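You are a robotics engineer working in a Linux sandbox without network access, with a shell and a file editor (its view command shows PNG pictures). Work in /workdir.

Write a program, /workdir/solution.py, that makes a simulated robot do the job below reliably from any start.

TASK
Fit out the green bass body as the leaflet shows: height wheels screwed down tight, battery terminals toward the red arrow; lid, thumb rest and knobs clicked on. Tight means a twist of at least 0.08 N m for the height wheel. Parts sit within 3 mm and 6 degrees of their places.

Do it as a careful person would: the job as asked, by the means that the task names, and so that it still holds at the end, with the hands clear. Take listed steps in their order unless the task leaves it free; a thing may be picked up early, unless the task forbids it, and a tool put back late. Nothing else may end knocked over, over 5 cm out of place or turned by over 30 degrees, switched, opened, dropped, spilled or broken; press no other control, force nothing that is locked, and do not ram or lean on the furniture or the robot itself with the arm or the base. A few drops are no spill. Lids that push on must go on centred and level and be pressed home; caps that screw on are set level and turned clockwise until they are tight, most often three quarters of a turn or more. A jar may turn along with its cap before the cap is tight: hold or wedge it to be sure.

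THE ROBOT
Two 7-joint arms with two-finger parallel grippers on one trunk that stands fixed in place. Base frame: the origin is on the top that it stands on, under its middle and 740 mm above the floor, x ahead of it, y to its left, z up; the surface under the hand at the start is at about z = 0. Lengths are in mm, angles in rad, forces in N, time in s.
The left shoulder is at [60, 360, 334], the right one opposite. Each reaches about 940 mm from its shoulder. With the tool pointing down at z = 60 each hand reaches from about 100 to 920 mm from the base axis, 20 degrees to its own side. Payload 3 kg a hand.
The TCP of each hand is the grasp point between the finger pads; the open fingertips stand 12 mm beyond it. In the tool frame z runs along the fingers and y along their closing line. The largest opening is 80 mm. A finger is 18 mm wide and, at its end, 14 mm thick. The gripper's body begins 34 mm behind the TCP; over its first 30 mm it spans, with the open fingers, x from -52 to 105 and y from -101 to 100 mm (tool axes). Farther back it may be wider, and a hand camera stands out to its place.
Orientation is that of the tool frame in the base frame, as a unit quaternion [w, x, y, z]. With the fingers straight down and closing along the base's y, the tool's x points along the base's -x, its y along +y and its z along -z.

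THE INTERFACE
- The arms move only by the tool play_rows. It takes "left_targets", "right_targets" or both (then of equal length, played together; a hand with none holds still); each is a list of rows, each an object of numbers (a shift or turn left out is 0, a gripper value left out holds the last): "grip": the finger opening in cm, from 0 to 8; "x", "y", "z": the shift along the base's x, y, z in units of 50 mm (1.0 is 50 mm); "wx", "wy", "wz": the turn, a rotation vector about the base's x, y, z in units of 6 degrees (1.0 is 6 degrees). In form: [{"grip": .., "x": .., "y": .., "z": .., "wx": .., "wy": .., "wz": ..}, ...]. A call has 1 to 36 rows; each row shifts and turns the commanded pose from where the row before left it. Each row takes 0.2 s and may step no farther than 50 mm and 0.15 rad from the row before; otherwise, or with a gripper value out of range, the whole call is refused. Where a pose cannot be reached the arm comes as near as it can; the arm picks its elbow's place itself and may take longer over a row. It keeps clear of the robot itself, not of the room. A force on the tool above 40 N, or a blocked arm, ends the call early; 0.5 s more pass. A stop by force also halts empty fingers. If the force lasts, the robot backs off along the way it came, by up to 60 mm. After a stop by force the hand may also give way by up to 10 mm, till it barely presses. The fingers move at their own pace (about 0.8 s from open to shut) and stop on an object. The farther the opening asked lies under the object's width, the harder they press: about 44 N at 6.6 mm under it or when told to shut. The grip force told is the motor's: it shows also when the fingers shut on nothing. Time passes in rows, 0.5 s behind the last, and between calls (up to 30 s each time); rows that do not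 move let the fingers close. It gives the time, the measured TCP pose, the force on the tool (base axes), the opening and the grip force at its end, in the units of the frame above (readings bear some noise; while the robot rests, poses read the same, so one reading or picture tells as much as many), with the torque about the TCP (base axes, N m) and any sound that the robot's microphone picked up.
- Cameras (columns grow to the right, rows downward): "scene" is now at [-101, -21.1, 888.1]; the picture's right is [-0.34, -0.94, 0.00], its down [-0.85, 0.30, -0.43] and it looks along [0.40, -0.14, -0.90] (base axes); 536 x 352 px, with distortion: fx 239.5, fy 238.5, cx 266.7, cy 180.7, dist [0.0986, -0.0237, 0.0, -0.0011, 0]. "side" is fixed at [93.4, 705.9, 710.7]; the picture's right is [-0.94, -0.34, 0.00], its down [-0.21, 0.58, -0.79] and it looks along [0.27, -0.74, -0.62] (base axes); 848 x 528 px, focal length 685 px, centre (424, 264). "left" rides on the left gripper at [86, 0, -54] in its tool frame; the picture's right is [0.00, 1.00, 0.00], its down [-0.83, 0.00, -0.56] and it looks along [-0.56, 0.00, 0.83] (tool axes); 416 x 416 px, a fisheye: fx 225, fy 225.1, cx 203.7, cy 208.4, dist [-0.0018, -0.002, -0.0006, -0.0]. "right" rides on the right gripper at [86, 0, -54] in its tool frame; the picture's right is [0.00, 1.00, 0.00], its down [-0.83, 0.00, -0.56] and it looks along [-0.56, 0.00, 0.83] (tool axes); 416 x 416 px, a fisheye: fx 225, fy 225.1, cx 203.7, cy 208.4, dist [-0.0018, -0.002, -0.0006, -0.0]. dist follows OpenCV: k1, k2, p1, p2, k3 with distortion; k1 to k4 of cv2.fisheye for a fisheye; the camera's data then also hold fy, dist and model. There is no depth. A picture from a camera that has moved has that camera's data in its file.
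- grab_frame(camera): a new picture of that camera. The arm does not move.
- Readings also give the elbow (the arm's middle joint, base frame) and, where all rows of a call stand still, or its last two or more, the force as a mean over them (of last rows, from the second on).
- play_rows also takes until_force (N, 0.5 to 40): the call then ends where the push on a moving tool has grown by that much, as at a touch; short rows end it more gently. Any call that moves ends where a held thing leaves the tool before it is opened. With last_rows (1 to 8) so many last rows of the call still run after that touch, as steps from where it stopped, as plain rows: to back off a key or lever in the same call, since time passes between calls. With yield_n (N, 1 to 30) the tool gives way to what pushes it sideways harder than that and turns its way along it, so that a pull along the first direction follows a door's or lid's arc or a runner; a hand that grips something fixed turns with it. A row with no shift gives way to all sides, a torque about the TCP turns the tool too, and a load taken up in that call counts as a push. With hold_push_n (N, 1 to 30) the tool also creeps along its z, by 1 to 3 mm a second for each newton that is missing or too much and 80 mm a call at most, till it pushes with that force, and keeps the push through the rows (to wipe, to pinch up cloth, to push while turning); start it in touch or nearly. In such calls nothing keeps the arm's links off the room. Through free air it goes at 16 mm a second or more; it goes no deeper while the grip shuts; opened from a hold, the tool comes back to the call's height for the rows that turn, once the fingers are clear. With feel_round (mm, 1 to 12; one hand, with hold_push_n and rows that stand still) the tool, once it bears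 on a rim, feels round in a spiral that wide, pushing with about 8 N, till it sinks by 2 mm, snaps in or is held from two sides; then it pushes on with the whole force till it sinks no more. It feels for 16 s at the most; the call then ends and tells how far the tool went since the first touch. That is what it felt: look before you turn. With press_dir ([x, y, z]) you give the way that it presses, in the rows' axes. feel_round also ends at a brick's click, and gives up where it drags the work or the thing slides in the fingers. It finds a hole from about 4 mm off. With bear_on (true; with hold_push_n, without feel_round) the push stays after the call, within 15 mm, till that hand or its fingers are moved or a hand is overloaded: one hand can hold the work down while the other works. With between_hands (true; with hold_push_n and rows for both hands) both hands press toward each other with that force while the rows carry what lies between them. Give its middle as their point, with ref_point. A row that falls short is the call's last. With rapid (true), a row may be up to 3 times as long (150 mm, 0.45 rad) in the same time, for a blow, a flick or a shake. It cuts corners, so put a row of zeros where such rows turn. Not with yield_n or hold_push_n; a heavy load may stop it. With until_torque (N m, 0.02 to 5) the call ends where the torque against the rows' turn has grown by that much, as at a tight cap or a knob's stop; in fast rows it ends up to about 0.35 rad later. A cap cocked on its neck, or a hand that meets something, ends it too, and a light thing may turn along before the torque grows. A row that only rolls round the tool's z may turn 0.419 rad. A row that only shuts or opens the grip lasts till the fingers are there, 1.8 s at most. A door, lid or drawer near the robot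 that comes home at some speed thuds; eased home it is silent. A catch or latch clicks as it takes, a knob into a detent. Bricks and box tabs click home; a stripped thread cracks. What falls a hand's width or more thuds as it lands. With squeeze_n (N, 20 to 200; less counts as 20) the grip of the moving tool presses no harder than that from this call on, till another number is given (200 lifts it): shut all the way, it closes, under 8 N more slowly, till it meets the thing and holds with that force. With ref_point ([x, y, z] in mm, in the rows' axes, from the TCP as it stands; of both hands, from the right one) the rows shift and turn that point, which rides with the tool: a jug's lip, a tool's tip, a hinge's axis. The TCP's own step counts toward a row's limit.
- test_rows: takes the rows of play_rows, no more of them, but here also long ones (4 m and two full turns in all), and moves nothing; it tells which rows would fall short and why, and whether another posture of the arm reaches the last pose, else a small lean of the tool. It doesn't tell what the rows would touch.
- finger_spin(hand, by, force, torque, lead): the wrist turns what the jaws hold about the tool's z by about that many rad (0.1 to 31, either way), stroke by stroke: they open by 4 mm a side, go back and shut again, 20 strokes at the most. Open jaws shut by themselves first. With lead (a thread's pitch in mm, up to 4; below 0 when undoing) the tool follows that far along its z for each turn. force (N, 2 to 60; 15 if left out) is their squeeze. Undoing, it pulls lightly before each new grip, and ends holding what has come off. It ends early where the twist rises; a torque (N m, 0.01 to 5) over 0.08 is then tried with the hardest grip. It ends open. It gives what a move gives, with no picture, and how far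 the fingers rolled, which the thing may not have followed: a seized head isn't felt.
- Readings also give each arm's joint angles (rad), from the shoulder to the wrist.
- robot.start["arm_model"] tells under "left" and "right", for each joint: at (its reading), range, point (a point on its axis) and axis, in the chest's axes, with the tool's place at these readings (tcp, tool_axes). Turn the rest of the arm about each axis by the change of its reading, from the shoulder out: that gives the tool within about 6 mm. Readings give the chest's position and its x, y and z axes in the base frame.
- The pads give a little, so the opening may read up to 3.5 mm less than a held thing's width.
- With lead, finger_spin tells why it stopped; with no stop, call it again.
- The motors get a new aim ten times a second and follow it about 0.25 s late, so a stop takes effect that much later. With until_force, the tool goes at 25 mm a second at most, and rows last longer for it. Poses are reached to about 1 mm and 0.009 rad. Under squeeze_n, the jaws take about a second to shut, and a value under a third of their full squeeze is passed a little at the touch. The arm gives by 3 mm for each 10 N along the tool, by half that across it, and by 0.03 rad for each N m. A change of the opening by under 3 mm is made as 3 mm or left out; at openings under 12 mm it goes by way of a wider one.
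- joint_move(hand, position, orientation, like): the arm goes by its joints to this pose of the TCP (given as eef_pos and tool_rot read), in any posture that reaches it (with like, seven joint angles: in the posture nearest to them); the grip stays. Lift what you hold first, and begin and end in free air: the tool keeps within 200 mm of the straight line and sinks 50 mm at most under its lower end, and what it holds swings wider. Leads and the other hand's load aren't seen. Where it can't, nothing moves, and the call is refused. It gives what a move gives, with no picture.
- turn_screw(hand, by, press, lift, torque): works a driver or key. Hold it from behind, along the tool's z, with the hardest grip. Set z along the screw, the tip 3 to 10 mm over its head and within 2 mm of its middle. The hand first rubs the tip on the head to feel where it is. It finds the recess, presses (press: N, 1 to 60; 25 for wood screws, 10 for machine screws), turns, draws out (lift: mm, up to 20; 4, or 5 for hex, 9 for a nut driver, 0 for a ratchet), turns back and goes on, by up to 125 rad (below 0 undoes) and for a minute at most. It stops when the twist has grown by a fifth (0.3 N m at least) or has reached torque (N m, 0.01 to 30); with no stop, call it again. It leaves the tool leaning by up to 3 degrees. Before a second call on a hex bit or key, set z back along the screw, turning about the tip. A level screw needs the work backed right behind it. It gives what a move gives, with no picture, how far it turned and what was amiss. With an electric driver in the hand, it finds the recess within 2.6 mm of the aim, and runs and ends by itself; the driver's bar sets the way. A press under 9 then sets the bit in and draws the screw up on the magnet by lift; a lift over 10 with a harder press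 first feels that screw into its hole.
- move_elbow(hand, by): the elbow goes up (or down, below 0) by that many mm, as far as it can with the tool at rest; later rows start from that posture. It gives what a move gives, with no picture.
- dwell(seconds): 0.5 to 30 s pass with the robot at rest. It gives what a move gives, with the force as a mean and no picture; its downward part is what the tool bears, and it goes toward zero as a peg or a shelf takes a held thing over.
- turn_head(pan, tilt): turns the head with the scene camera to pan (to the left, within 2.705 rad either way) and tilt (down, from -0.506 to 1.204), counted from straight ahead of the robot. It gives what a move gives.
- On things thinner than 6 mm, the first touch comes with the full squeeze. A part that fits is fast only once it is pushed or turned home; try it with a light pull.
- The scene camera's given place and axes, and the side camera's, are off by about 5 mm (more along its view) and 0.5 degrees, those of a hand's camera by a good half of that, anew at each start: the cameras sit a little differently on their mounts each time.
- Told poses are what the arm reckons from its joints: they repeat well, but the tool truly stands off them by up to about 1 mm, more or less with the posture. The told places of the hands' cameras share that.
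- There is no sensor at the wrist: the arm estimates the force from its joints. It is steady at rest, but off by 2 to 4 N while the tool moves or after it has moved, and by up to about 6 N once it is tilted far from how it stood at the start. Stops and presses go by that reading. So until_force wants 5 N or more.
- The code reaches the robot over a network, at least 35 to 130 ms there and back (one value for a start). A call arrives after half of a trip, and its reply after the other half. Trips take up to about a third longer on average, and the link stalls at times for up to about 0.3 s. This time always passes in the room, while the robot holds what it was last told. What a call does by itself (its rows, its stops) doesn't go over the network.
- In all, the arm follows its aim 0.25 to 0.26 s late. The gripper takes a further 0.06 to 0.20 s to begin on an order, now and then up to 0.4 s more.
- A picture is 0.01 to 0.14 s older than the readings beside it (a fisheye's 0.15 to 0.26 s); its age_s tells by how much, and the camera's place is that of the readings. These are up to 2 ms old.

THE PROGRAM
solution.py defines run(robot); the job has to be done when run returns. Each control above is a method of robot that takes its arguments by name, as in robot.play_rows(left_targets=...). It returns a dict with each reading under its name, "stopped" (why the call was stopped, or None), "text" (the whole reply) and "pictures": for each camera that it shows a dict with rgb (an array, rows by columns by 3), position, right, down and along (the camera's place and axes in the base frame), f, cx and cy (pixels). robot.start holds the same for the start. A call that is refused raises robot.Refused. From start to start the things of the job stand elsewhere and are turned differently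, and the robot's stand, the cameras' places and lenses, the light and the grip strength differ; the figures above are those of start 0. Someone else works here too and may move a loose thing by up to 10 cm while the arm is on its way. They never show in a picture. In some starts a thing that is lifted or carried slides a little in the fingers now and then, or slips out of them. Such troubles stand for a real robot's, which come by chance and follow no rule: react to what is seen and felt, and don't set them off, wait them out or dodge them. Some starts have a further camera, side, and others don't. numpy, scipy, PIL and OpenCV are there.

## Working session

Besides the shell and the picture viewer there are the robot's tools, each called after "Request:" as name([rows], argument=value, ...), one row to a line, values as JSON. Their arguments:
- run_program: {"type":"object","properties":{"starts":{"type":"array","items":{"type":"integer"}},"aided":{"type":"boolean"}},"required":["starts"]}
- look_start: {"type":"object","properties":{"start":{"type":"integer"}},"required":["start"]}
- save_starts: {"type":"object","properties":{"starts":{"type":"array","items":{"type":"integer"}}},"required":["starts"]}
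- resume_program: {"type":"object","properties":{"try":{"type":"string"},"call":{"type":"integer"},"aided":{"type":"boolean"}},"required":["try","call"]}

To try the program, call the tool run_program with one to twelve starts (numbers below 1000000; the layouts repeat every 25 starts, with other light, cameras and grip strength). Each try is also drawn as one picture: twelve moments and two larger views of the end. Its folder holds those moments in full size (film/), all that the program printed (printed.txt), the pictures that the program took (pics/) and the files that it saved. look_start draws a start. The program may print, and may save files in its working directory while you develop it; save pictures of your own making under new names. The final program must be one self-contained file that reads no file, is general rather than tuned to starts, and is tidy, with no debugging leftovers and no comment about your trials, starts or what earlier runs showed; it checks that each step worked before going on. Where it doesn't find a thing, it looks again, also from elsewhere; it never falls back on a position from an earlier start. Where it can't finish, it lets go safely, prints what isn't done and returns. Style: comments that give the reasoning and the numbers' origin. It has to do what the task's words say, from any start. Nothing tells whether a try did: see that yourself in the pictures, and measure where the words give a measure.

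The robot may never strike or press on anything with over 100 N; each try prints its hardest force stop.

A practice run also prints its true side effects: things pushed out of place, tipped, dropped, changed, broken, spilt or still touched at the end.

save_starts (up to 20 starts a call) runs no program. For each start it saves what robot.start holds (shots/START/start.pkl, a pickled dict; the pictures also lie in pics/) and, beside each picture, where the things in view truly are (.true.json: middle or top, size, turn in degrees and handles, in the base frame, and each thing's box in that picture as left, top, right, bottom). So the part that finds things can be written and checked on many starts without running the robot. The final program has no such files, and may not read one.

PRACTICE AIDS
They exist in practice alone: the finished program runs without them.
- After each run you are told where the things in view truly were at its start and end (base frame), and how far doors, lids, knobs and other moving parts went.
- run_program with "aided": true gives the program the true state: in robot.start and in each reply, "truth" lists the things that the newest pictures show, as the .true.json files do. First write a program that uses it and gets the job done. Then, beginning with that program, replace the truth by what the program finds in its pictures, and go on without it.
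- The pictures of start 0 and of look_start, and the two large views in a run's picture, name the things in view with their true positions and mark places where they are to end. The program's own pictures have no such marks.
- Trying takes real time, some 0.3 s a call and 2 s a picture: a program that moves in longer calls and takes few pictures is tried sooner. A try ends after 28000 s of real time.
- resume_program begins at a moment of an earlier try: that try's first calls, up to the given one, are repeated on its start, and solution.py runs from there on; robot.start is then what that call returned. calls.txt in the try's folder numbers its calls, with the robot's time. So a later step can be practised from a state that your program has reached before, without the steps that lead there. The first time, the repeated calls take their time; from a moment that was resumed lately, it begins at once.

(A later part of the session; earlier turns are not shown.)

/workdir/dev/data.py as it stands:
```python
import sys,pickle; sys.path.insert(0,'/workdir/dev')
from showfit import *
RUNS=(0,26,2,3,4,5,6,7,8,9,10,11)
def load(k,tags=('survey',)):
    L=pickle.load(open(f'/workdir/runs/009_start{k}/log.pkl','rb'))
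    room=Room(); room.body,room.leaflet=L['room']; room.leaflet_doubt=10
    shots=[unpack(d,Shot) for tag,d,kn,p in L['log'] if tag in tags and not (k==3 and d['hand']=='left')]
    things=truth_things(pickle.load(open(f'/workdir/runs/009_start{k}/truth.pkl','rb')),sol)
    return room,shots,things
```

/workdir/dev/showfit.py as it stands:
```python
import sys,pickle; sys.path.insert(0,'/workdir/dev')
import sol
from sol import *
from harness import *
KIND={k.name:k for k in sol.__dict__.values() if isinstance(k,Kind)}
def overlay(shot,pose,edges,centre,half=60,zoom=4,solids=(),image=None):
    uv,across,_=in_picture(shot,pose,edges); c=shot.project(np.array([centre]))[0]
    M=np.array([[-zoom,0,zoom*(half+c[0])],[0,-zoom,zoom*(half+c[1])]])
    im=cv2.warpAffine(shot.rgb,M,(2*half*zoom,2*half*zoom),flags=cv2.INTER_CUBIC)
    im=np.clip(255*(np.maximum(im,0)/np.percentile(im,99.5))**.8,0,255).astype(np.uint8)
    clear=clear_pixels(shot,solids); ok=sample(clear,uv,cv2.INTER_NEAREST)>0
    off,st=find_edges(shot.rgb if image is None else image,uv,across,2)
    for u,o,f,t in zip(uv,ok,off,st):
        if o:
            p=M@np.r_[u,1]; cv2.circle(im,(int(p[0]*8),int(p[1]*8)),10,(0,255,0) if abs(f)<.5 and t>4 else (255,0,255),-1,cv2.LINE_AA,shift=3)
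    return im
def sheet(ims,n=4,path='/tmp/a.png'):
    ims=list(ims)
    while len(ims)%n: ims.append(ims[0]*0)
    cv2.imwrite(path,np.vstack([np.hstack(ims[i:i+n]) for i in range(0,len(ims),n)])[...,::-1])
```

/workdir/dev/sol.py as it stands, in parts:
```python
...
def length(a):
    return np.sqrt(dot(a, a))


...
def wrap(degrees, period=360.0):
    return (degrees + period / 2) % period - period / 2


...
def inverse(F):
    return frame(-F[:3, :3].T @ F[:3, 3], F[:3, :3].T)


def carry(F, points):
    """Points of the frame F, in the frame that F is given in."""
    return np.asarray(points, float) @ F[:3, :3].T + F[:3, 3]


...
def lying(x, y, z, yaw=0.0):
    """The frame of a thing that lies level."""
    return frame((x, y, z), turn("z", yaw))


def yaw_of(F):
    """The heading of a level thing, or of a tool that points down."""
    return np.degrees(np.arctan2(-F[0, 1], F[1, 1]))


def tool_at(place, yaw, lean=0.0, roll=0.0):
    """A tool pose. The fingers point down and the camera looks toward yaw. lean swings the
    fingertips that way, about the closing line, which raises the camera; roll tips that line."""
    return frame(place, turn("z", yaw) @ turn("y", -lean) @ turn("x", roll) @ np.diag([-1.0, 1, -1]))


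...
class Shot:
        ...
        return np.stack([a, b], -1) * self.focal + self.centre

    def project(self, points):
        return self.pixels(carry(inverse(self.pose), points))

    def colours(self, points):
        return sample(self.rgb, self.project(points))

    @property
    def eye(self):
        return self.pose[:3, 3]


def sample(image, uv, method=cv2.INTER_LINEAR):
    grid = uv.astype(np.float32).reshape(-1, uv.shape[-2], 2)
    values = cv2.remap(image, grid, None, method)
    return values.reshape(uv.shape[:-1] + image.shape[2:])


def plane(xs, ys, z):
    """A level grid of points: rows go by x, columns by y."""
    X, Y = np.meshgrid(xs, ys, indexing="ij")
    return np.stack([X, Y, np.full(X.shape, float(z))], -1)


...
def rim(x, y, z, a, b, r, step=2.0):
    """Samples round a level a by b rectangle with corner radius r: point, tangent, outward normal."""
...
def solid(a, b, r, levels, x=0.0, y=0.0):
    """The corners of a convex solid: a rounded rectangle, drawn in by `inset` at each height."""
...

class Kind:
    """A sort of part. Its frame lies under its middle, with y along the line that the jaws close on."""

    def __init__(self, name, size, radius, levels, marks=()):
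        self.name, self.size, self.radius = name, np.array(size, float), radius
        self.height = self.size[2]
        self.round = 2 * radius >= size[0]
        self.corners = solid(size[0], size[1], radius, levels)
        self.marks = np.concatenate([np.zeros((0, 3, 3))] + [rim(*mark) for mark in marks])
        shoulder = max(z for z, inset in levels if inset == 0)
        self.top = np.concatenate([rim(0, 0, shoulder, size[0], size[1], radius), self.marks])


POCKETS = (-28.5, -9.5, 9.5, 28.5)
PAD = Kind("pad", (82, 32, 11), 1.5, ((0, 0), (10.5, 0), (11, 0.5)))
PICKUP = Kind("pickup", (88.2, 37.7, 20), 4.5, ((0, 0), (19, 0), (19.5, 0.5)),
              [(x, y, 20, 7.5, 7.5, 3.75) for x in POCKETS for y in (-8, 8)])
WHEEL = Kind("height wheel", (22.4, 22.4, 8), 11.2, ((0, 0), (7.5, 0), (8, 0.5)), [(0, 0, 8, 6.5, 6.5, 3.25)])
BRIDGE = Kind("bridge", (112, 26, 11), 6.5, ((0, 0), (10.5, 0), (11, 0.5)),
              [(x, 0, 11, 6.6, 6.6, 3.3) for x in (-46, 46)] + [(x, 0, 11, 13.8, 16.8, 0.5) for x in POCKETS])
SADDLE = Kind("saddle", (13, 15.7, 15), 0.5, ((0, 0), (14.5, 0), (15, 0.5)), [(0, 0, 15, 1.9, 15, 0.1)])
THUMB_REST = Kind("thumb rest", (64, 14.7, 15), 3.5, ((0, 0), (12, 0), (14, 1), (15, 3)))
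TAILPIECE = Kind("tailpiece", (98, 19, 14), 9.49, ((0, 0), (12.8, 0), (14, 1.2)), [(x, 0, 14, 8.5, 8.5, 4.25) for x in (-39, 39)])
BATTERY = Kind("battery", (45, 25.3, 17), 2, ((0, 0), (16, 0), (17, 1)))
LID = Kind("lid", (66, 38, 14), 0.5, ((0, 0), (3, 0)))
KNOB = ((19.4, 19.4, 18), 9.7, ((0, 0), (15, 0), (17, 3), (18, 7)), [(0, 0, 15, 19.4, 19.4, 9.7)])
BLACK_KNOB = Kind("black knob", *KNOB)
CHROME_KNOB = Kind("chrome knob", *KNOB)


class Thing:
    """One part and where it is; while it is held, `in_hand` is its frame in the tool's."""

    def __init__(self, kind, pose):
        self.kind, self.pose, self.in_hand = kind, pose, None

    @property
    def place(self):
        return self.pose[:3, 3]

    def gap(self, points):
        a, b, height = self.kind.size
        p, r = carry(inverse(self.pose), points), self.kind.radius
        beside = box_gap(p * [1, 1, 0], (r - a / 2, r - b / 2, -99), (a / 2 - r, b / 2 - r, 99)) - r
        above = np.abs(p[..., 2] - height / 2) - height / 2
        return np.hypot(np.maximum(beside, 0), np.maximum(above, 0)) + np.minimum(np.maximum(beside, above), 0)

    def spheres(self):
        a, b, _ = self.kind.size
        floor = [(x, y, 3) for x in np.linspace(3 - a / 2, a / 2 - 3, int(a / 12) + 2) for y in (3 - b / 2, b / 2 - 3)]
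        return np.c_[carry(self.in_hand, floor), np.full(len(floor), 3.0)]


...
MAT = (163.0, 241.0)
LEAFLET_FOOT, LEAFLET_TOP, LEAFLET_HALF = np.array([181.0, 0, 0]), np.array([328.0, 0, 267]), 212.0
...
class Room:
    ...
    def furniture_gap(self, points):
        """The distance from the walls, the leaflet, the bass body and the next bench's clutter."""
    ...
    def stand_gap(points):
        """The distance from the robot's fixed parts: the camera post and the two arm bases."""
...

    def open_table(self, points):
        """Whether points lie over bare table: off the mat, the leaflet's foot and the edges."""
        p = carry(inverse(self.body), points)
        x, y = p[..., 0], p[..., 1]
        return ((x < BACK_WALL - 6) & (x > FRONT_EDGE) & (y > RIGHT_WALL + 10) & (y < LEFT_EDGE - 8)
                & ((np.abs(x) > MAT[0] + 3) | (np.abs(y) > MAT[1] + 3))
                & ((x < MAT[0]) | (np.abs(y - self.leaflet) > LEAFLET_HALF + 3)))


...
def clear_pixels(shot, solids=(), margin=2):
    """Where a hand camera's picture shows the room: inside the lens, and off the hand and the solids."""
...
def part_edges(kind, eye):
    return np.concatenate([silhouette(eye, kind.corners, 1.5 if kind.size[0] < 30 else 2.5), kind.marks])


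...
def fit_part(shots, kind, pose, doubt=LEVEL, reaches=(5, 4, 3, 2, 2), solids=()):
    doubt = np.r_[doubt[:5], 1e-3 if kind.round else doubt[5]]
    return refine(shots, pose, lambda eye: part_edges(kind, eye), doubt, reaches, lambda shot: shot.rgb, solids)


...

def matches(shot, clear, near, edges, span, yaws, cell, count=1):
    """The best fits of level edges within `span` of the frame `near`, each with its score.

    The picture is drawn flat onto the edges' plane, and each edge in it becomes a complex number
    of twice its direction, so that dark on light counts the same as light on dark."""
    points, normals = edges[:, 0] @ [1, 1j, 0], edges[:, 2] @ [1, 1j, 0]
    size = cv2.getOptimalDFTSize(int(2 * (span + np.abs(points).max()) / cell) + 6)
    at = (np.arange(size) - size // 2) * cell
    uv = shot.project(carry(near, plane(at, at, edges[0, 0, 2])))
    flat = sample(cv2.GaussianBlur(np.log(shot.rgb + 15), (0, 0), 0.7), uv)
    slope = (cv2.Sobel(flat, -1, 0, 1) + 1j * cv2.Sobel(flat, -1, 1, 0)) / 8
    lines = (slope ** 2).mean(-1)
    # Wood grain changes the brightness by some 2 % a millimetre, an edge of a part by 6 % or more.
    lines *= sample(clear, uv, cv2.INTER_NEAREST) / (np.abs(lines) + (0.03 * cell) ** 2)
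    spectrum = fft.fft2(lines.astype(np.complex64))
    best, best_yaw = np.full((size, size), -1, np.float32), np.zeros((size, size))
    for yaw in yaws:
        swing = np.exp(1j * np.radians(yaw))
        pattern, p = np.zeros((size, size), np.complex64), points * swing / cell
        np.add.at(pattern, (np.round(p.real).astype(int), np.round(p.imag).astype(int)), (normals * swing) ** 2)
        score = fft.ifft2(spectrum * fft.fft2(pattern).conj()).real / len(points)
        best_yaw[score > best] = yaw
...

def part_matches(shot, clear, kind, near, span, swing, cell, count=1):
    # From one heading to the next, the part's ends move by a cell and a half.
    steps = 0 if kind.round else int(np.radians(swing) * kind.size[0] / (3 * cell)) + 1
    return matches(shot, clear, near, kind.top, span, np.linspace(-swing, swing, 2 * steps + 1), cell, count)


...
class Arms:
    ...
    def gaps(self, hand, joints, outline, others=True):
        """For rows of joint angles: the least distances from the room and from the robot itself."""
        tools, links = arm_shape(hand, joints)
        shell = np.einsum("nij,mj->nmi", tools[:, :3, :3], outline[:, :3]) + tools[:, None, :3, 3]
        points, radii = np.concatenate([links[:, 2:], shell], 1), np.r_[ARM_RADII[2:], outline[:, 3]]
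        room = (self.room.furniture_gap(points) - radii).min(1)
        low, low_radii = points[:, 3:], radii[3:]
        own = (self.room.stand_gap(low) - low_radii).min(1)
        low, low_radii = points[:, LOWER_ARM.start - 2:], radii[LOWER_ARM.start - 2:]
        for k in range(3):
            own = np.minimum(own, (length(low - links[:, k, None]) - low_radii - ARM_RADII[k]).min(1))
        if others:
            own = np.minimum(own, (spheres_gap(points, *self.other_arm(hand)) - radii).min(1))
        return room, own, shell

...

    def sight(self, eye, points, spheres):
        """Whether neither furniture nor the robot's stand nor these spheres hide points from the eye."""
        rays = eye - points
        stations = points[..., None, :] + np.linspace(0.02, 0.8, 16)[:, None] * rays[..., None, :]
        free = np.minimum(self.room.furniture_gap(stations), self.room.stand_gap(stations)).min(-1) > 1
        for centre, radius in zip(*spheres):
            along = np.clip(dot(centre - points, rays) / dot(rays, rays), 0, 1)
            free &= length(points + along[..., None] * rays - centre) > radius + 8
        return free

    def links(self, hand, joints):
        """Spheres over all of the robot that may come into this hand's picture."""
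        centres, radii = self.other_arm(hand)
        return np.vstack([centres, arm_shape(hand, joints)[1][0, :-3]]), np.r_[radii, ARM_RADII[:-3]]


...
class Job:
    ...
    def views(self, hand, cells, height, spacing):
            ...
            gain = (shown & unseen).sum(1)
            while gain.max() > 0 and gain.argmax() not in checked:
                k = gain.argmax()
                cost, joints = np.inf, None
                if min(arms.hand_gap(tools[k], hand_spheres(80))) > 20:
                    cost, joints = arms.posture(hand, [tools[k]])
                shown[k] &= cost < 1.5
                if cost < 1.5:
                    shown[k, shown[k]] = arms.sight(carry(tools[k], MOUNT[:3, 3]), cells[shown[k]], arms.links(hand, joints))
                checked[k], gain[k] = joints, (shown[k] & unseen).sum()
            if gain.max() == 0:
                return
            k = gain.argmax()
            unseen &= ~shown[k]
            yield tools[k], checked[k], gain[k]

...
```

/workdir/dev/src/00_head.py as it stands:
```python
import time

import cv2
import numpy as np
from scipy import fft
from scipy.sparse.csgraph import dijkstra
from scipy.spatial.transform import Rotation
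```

```bash
cd /workdir/dev; python3 - <<'E'
p='src/15_parts.py'; s=open(p).read()
a=s.index('class Kind:'); b=s.index('class Thing')
s=s[:a]+'''class Kind:
    """A sort of part. Its frame lies under its middle, with y along the line that the jaws close on.

    `levels` shape its solid and `marks` are the rims on its top. `colour` is the log ratio of its
    top to the wood round it (brightness, red to green, blue to green) and `spread` how far that
    varies with the light. `grip` is the TCP's height over its underside, chosen so that the
    fingertips stay clear of the table and, at its seat, of what lies beside it."""

    def __init__(self, name, count, size, radius, levels, marks, colour, spread, grip):
        self.name, self.count, self.size, self.radius = name, count, np.array(size, float), radius
        self.colour, self.spread, self.grip = np.array(colour), np.array(spread), grip
        self.height, self.width = self.size[2], self.size[1]
        self.round = 2 * radius >= size[0]
        self.corners = solid(size[0], size[1], radius, levels)
        self.marks = np.concatenate([np.zeros((0, 3, 3))] + [rim(*mark) for mark in marks])
        self.shoulder = max(z for z, inset in levels if inset == 0)
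        self.top = np.concatenate([rim(0, 0, self.shoulder, size[0], size[1], radius), self.marks])


# Sizes and colours were measured with the hand cameras.
POCKETS = (-28.5, -9.5, 9.5, 28.5)
PAD = Kind("pad", 2, (82, 32, 11), 1.5, ((0, 0), (10.5, 0), (11, 0.5)), (),
           (0.45, -0.11, 0), (0.1, 0.03, 0.05), 18)
PICKUP = Kind("pickup", 2, (88.2, 37.7, 20), 4.5, ((0, 0), (19, 0), (19.5, 0.5)),
              [(x, y, 20, 7.5, 7.5, 3.75) for x in POCKETS for y in (-8, 8)],
              (-0.95, -0.11, 0.24), (0.45, 0.05, 0.09), 22)
WHEEL = Kind("height wheel", 2, (22.4, 22.4, 8), 11.2, ((0, 0), (7.5, 0), (8, 0.5)), [(0, 0, 8, 6.5, 6.5, 3.25)],
             (0.38, -0.13, 0.23), (0.28, 0.045, 0.07), 13.5)
BRIDGE = Kind("bridge", 1, (112, 26, 11), 6.5, ((0, 0), (10.5, 0), (11, 0.5)),
              [(x, 0, 11, 6.6, 6.6, 3.3) for x in (-46, 46)] + [(x, 0, 11, 13.8, 16.8, 0.5) for x in POCKETS],
              (0.22, -0.11, 0.2), (0.3, 0.05, 0.08), 15)
SADDLE = Kind("saddle", 4, (13, 15.7, 15), 0.5, ((0, 0), (14.5, 0), (15, 0.5)), [(0, 0, 15, 1.9, 15, 0.1)],
              (0.2, 0, -0.27), (0.32, 0.09, 0.17), 20.5)
THUMB_REST = Kind("thumb rest", 1, (64, 14.7, 15), 3.5, ((0, 0), (12, 0), (14, 1), (15, 3)), (),
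                  (-0.83, 0.26, 0.07), (0.27, 0.11, 0.09), 15)
TAILPIECE = Kind("tailpiece", 1, (98, 19, 14), 9.4, ((0, 0), (12.8, 0), (14, 1.2)),
                 [(x, 0, 14, 8.5, 8.5, 4.25) for x in (-39, 39)], (0.2, 0.04, -0.42), (0.32, 0.08, 0.17), 14.5)
BATTERY = Kind("battery", 1, (45, 25.3, 17), 2, ((0, 0), (16, 0), (17, 1)), (),
               (-0.12, -0.34, -0.02), (0.2, 0.12, 0.11), 23.5)
LID = Kind("lid", 1, (66, 38, 14), 0.5, ((0, 0), (3, 0)), (), (-1.25, -0.13, 0.3), (0.35, 0.04, 0.07), 17)
KNOB = (2, (19.4, 19.4, 18), 9.7, ((0, 0), (15, 0), (17, 3), (18, 7)), [(0, 0, 15, 19.4, 19.4, 9.7)])
BLACK_KNOB = Kind("black knob", *KNOB, (-1.6, -0.06, 0.21), (0.33, 0.06, 0.1), 15.5)
CHROME_KNOB = Kind("chrome knob", *KNOB, (0.2, -0.07, 0.1), (0.17, 0.035, 0.05), 15.5)
KINDS = (PAD, PICKUP, WHEEL, BRIDGE, SADDLE, THUMB_REST, TAILPIECE, BATTERY, LID, BLACK_KNOB, CHROME_KNOB)


'''+s[b:]
open(p,'w').write(s)
E
cat >> src/35_find.py <<'E'


def tint(colours):
    """The brightness, redness and blueness of the median of some colours, as logarithms."""
    red, green, blue = np.log(np.median(colours.reshape(-1, 3), 0) + 8)
    return np.array([green, red - green, blue - green])


def top_points(kind, pose):
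    return carry(pose, plane(np.linspace(-0.38, 0.38, 15) * kind.size[0],
                             np.linspace(-0.33, 0.33, 7) * kind.size[1], kind.shoulder))


def off_colour(shot, kind, pose):
    """By how many of its spreads a part's colour is off."""
    wood = carry(pose, rim(0, 0, 0, kind.size[0] + 24, kind.size[1] + 24, 12)[:, 0])
    ratio = tint(shot.colours(top_points(kind, pose))) - tint(shot.colours(wood))
    return length((ratio - kind.colour) / kind.spread)


def red_end_ahead(shots, pose):
    """The battery's pose, turned so that its x points to the red band by the terminals."""
    redness = sum(tint(shot.colours(top_points(BATTERY, pose)[-3:]))[1]
                  - tint(shot.colours(top_points(BATTERY, pose)[:3]))[1] for shot in shots)
    return pose if redness > 0 else pose @ lying(0, 0, 0, 180)


def shows(shot, room, kind, pose):
    """Whether a picture shows nearly all of a part's top, and from near enough."""
    points = carry(pose, kind.top[::3, 0])
    clear = (sample(shot.clear, shot.project(points), cv2.INTER_NEAREST) > 0) & room.sight(shot.eye, points, shot.links)
    return clear.mean() > 0.8 and length(shot.eye - pose[:3, 3]) < 370


def judge(shots, room, kind, pose):
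    """Fits a supposed part to all the pictures that show it. Gives a score and the fitted pose.

    A real part scores 0.9 to 1.8: each picture gives the share of the edges that lie where they
    should, and how well the top's edges run, less a penalty for the wrong colour."""
    shots = [shot for shot in shots if shows(shot, room, kind, pose)]
    if not shots:
        return 0.0, pose
    pose, _ = fit_part(shots, kind, pose, reaches=(4, 3, 2, 2))
    scores = []
    for shot in shots:
        own, share = fit_part([shot], kind, pose, (0.7, 0.7, 0.2, 1e-3, 1e-3, 0.02), (2, 2))
        match = part_matches(shot, kind, own, 1.5, 0, 1.0)[0][0]
        scores.append(share + match - 0.04 * max(off_colour(shot, kind, own) ** 2 - 3, 0))
    return np.mean(scores) - 0.15 / len(shots), red_end_ahead(shots, pose) if kind is BATTERY else pose


def sightings(shots, room, kinds):
    """All that may be parts of these kinds on the table: (score, thing), the best first."""
    found = []
    for kind in kinds:
        guesses = []
        for shot in shots:
            ray = shot.pose[:3, :3] @ [0, -np.sin(0.3), np.cos(0.3)]
            near = lying(*(shot.eye - 0.5 * ray * shot.eye[2] / ray[2])[:2], 0)
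            guesses += [(score, pose) for score, pose in
                        part_matches(shot, kind, near, 1.1 * shot.eye[2], 90, 1.5, 12 if kind.size[0] < 30 else 5)
                        if score > 0.25 and room.open_table(carry(pose, kind.corners * [0.8, 0.8, 0])).all()
                        and off_colour(shot, kind, pose) < 5]
        judged = []
        for _, pose in sorted(guesses, key=lambda guess: -guess[0]):
            if all(length((inverse(other) @ pose)[:3, 3]) > 3 for other in judged):
                judged.append(pose)
                score, pose = judge(shots, room, kind, pose)
                found.append((score, Thing(kind, pose)))
    return sorted(found, key=lambda sighting: -sighting[0])
E
python3 - <<'E'
p='/workdir/dev/src/35_find.py'; s=open(p).read()
s=s.replace('def matches(shot, clear, near','def matches(shot, near').replace('sample(clear, uv, cv2.INTER_NEAREST) / (np','sample(shot.clear, uv, cv2.INTER_NEAREST) / (np').replace('def part_matches(shot, clear, kind','def part_matches(shot, kind').replace('return matches(shot, clear, near','return matches(shot, near')
s=s.replace("steps = 0 if kind.round else int(np.radians(swing) * kind.size[0] / (3 * cell)) + 1","steps = 0 if kind.round else int(np.ceil(np.radians(swing) * kind.size[0] / (3 * cell)))")
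s=s.replace("np.linspace(-swing, swing, 2 * steps + 1)","np.arange(-steps, steps + 1) * swing / max(steps, 1)")
s=s.replace("flat = sample(cv2.GaussianBlur(np.log(shot.rgb + 15), (0, 0), 0.7), uv)","flat = sample(shot.smooth, uv)")
open(p,'w').write(s)
p='/workdir/dev/src/40_move.py'; s=open(p).read()
a=s.index('    def sight('); b=s.index('    def links(')
sight=s[a:b].replace('self.room.','self.'); s=s[:a]+s[b:]
open(p,'w').write(s)
p='/workdir/dev/src/20_room.py'; s=open(p).read()
s=s.replace('    def open_table(',sight+'    def open_table(')
s=s.replace("""                & ((x < MAT[0]) | (np.abs(y - self.leaflet) > LEAFLET_HALF + 3)))""","""                & ((x < MAT[0]) | (np.abs(y - self.leaflet) > LEAFLET_HALF + 3)) & (self.stand_gap(points) > 0))""")
open(p,'w').write(s)
p='/workdir/dev/src/50_job.py'; s=open(p).read()
s=s.replace('arms.sight(','self.room.sight(')
open(p,'w').write(s)
p='/workdir/dev/src/10_base.py'; s=open(p).read()
s=s.replace('''    @property
    def eye(self):
        return self.pose[:3, 3]
''','''    @property
    def eye(self):
        return self.pose[:3, 3]

    @cached_property
    def clear(self):
        return clear_pixels(self)

    @cached_property
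    def smooth(self):
        return cv2.GaussianBlur(np.log(self.rgb + 15), (0, 0), 0.7)
''')
s=s.replace("""fingertips that way, about the closing line, which raises the camera; roll tips that line.""","""fingertips that way, about the closing line, which lowers the camera; roll tips that line.""")
open(p,'w').write(s)
p='/workdir/dev/src/00_head.py'; s=open(p).read()
s=s.replace('import time\n','import time\nfrom functools import cached_property\n')
open(p,'w').write(s)
E
./build.sh; python3 -c "
import sys; sys.path.insert(0,'/workdir/dev')
from sol import *
print(carry(tool_at((0,0,0),0,20),[[0,0,12],[86,0,-54]]),carry(tool_at((0,0,0),0,0),[[0,0,12],[86,0,-54]]))"
cat > /tmp/v.py <<'E'
import sys; sys.path.insert(0,'/workdir/dev')
from data import *
cv2.setNumThreads(1)
for k in map(int,sys.argv[1:]):
    room,shots,things=load(k); t0=time.time()
    F=sightings(shots,room,KINDS)
    pickle.dump([(sc,t.kind.name,t.pose) for sc,t in F],open(f'/tmp/s{k}.pkl','wb')); print(k,len(F),round(time.time()-t0))
E
export OMP_NUM_THREADS=1 OPENBLAS_NUM_THREADS=1; time (python3 /tmp/v.py 0 26 2 3 4 5 & python3 /tmp/v.py 6 7 8 9 10 11; wait)
cat > /tmp/v2.py <<'E'
import sys; sys.path.insert(0,'/workdir/dev')
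from data import *
for k in RUNS:
    things=load(k)[2]; F=[(sc,Thing(KIND[n],p)) for sc,n,p in pickle.load(open(f'/tmp/s{k}.pkl','rb'))]
    acc=[]; rej=[]
    for sc,t in sorted(F,key=lambda f:-(f[0]+.004*f[1].kind.size[0]*(f[0]>.9))):
        pts=carry(t.pose,t.kind.corners)*[1,1,0]+[0,0,2]
        if any(min(o.gap(pts).min(),t.gap(carry(o.pose,o.kind.corners)*[1,1,0]+[0,0,2]).min(),o.gap(t.place+[0,0,2]))<0 for _,o in acc): continue
        if sum(o.kind is t.kind for _,o in acc)<t.kind.count and sc>.5: acc.append((sc,t))
        else: rej.append((sc,t))
    def ok(t): 
        if 'knob' in t.kind.name: return '?'
        return '' if any(o.kind is t.kind and length(o.place[:2]-t.place[:2])<4 and (t.kind.round or abs(wrap(yaw_of(o.pose)-yaw_of(t.pose),180))<4) for o in things) else 'WRONG'
    print(k,len(acc),'low:',[(t.kind.name+ok(t),round(sc,2)) for sc,t in sorted(acc,key=lambda f:f[0]) if sc<1.05 or ok(t)=='WRONG'],'rej:',[(t.kind.name,round(sc,2)) for sc,t in sorted(rej,key=lambda f:-f[0])[:3]],[round(wrap(yaw_of(t.pose)-yaw_of(o.pose))) for _,t in acc for o in things if t.kind is BATTERY is o.kind])
E
python3 /tmp/v2.py
```

```text
[[  4.10424172   0.         -11.27631145]
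 [-99.28265313   0.          21.3296692 ]] [[  0.   0. -12.]
 [-86.   0.  54.]]
0 222 29
26 261 31
2 243 24
3 139 12
4 259 29
5 227 24
6 212 25
7 278 31
8 245 27
9 244 26
10 267 27
11 236 24
0 19 low: [('chrome knob?', np.float64(1.03))] rej: [('thumb rest', np.float64(0.76)), ('thumb rest', np.float64(0.75)), ('height wheel', np.float64(0.68))] [0]
26 19 low: [('chrome knob?', np.float64(1.01)), ('chrome knob?', np.float64(1.02))] rej: [('height wheel', np.float64(0.72)), ('chrome knob', np.float64(0.64)), ('height wheel', np.float64(0.54))] [0]
2 18 low: [('chrome knob?', np.float64(0.8))] rej: [('thumb rest', np.float64(0.58)), ('thumb rest', np.float64(0.58)), ('saddle', np.float64(0.38))] [0]
3 10 low: [('height wheelWRONG', np.float64(0.5)), ('thumb restWRONG', np.float64(0.55)), ('chrome knob?', np.float64(1.02)), ('chrome knob?', np.float64(1.04))] rej: [('chrome knob', np.float64(0.37)), ('saddle', np.float64(0.32)), ('tailpiece', np.float64(0.28))] [0]
4 19 low: [('chrome knob?', np.float64(0.9)), ('chrome knob?', np.float64(0.96))] rej: [('chrome knob', np.float64(0.79)), ('height wheel', np.float64(0.68)), ('height wheel', np.float64(0.67))] [1]
5 19 low: [('chrome knob?', np.float64(0.94)), ('chrome knob?', np.float64(0.98))] rej: [('chrome knob', np.float64(0.63)), ('chrome knob', np.float64(0.62)), ('height wheel', np.float64(0.55))] [1]
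6 19 low: [('chrome knob?', np.float64(0.83)), ('chrome knob?', np.float64(1.04)), ('saddleWRONG', np.float64(1.1))] rej: [('chrome knob', np.float64(0.69)), ('height wheel', np.float64(0.6)), ('saddle', np.float64(0.41))] [0]
7 19 low: [('saddleWRONG', np.float64(1.22))] rej: [('height wheel', np.float64(0.59)), ('chrome knob', np.float64(0.5)), ('height wheel', np.float64(0.48))] [0]
8 19 low: [('height wheelWRONG', np.float64(0.63)), ('chrome knob?', np.float64(0.93))] rej: [('chrome knob', np.float64(0.74)), ('saddle', np.float64(0.46)), ('tailpiece', np.float64(0.45))] [-1]
9 19 low: [('chrome knob?', np.float64(0.77)), ('chrome knob?', np.float64(1.03)), ('height wheelWRONG', np.float64(1.6))] rej: [('chrome knob', np.float64(0.69)), ('thumb rest', np.float64(0.48)), ('tailpiece', np.float64(0.43))] [0]
10 19 low: [('saddleWRONG', np.float64(0.85)), ('chrome knob?', np.float64(0.94)), ('chrome knob?', np.float64(0.96))] rej: [('height wheel', np.float64(0.62)), ('height wheel', np.float64(0.6)), ('thumb rest', np.float64(0.49))] [1]
11 18 low: [('saddleWRONG', np.float64(1.09))] rej: [('height wheel', np.float64(0.7)), ('thumb rest', np.float64(0.67)), ('height wheel', np.float64(0.62))] [0]
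real	2m39.704s
user	5m7.015s
sys	0m0.734s
```

```bash
cd /workdir/dev; cat >> /tmp/v2.py <<'E'
    if k==3: continue
    room,shots,_=load(k)
    ims=globals().setdefault('ims',[])
    for o in things:
        if not any(o.kind is t.kind and length(o.place[:2]-t.place[:2])<4 and (t.kind.round or abs(wrap(yaw_of(o.pose)-yaw_of(t.pose),180))<4) for _,t in acc):
            vis=[s for s in shots if shows(s,room,o.kind,o.pose)]
            print('   MISS',o.kind.name,o.place,carry(inverse(room.body),o.place),len(vis),judge(shots,room,o.kind,o.pose)[0],[(t.kind.name,round(sc,2),(inverse(o.pose)@t.pose)[:2,3],round(yaw_of(inverse(o.pose)@t.pose))) for sc,t in acc if length(t.place-o.place)<30])
            for s in (vis or sorted(shots,key=lambda s:length(s.project(o.place[None])[0]-[208,130])))[:2]:
                ims.append(overlay(s,o.pose,part_edges(o.kind,carry(inverse(o.pose),s.eye)),o.place,half=30,zoom=5))
    print('   counts short',[kd.name for kd in KINDS if sum(t.kind is kd for _,t in acc)<kd.count])
sheet(ims,5)
E
python3 /tmp/v2.py | grep -v low | grep -v 'short \[\]'
```

```text
   counts short ['chrome knob']
   MISS saddle [524. 458.   0.] [148.83 382.3    0.23] 3 1.122093896552202 [('saddle', np.float64(1.1), array([-1.09,  0.72]), 5)]
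   MISS saddle [603.  90.   0.] [277.71 262.33   0.17] 1 1.2727815626387926 [('saddle', np.float64(1.22), array([1.33, 0.28]), 173)]
   MISS height wheel [478. 127.   0.] [100.96 251.12   0.14] 2 1.2239738484676674 []
   MISS saddle [596.  88.   0.] [272.09 262.46  -0.43] 2 0.9939442830994272 [('saddle', np.float64(0.85), array([0.09, 0.57]), -12)]
   MISS saddle [465. 114.   0.] [187.44 237.97  -0.18] 1 0.9503307538136417 []
   MISS saddle [560. 116.   0.] [282.44 240.08  -0.3 ] 2 1.0973530434962515 [('saddle', np.float64(1.09), array([ 0.02, -0.25]), 176)]
   counts short ['saddle']
```

View /tmp/a.png

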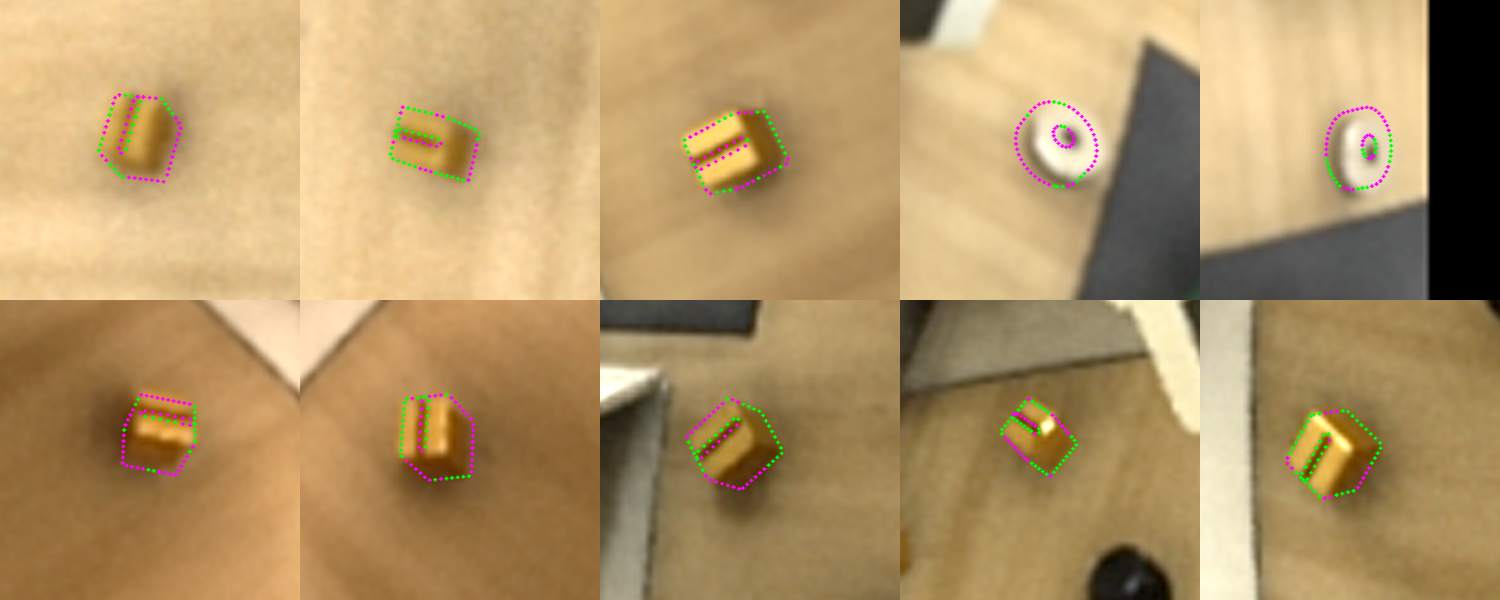

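```bash
cd /workdir/dev; cat > /tmp/v3.py <<'E'
import sys; sys.path.insert(0,'/workdir/dev')
from data import *
ims=[]
for k in RUNS:
    room,shots,things=load(k,('survey','close')); F=[(sc,Thing(KIND[n],p)) for sc,n,p in pickle.load(open(f'/tmp/s{k}.pkl','rb')) if n=='chrome knob']
    acc=[]
    for sc,t in F:
        if sc>.7 and min(o.gap(t.place+[0,0,3]) for o in things+acc)>8:
            acc.append(t); vis=sorted([s for s in shots if shows(s,room,t.kind,t.pose)],key=lambda s:length(s.eye-t.place))
            for s in (vis+vis)[:2]:
                d=length(s.eye-t.place); z=int(round(d/45))
                im=overlay(s,t.pose,t.kind.marks[::3],t.place+[0,0,10],half=100//z,zoom=z); im=cv2.resize(im,(160,160)); cv2.putText(im,f'{k} {sc:.2f} {d:.0f}',(2,12),0,.45,(0,0,255)); ims.append(im)
sheet(ims,10)
E
python3 /tmp/v3.py
```

```text
(no output)
```

View /tmp/a.png

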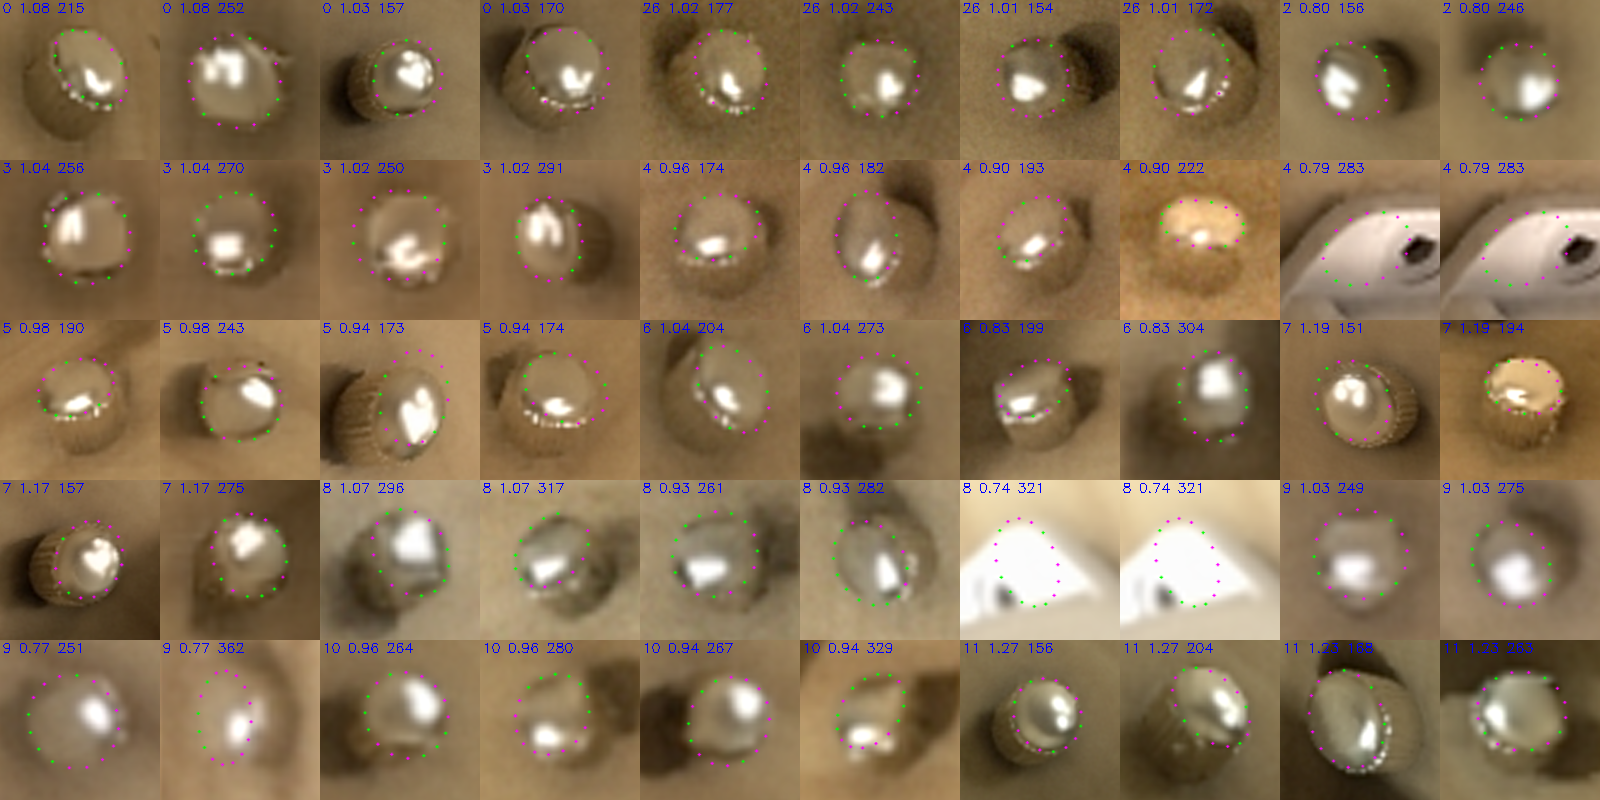

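```bash
cd /workdir/dev; cat > /tmp/v3.py <<'E'
import sys; sys.path.insert(0,'/workdir/dev')
from data import *
ims=[]
for k in map(int,sys.argv[1:]):
    room,shots,things=load(k,('survey',))
    c=1.6; xs=np.arange(410,-470,-c); ys=np.arange(660,-660,-c); P=carry(room.body,plane(xs,ys,0))
    acc=np.zeros(P.shape); W=np.zeros(P.shape[:2])+1e-12
    for s in shots:
        uv=s.project(P); w=(sample(s.clear,uv,cv2.INTER_NEAREST)>0)/length(P-s.eye)**10*1e24
        im=sample(s.rgb,uv); acc+=im/np.median(s.rgb[:200,60:350,1])*130*w[...,None]; W+=w
    im=np.clip(acc/W[...,None],0,255).astype(np.uint8)
    for m,col in((room.furniture_gap(P+[0,0,.5])<0,(0,255,255)),(room.stand_gap(P+[0,0,1])<0,(255,0,0)),(room.open_table(P),(0,0,255))):
        e=m.astype(np.uint8); e=e-cv2.erode(e,np.ones((3,3),np.uint8)); dash=(np.indices(e.shape).sum(0)%8<3); im[(e>0)&dash]=col
    cv2.putText(im,f'{k} {room.body[:2,3].round()} leaf {room.leaflet}',(5,540),0,.6,(255,255,0)); ims.append(im)
sheet(ims,2)
E
python3 /tmp/v3.py 2 6 10 11
```

```text
(no output)
```

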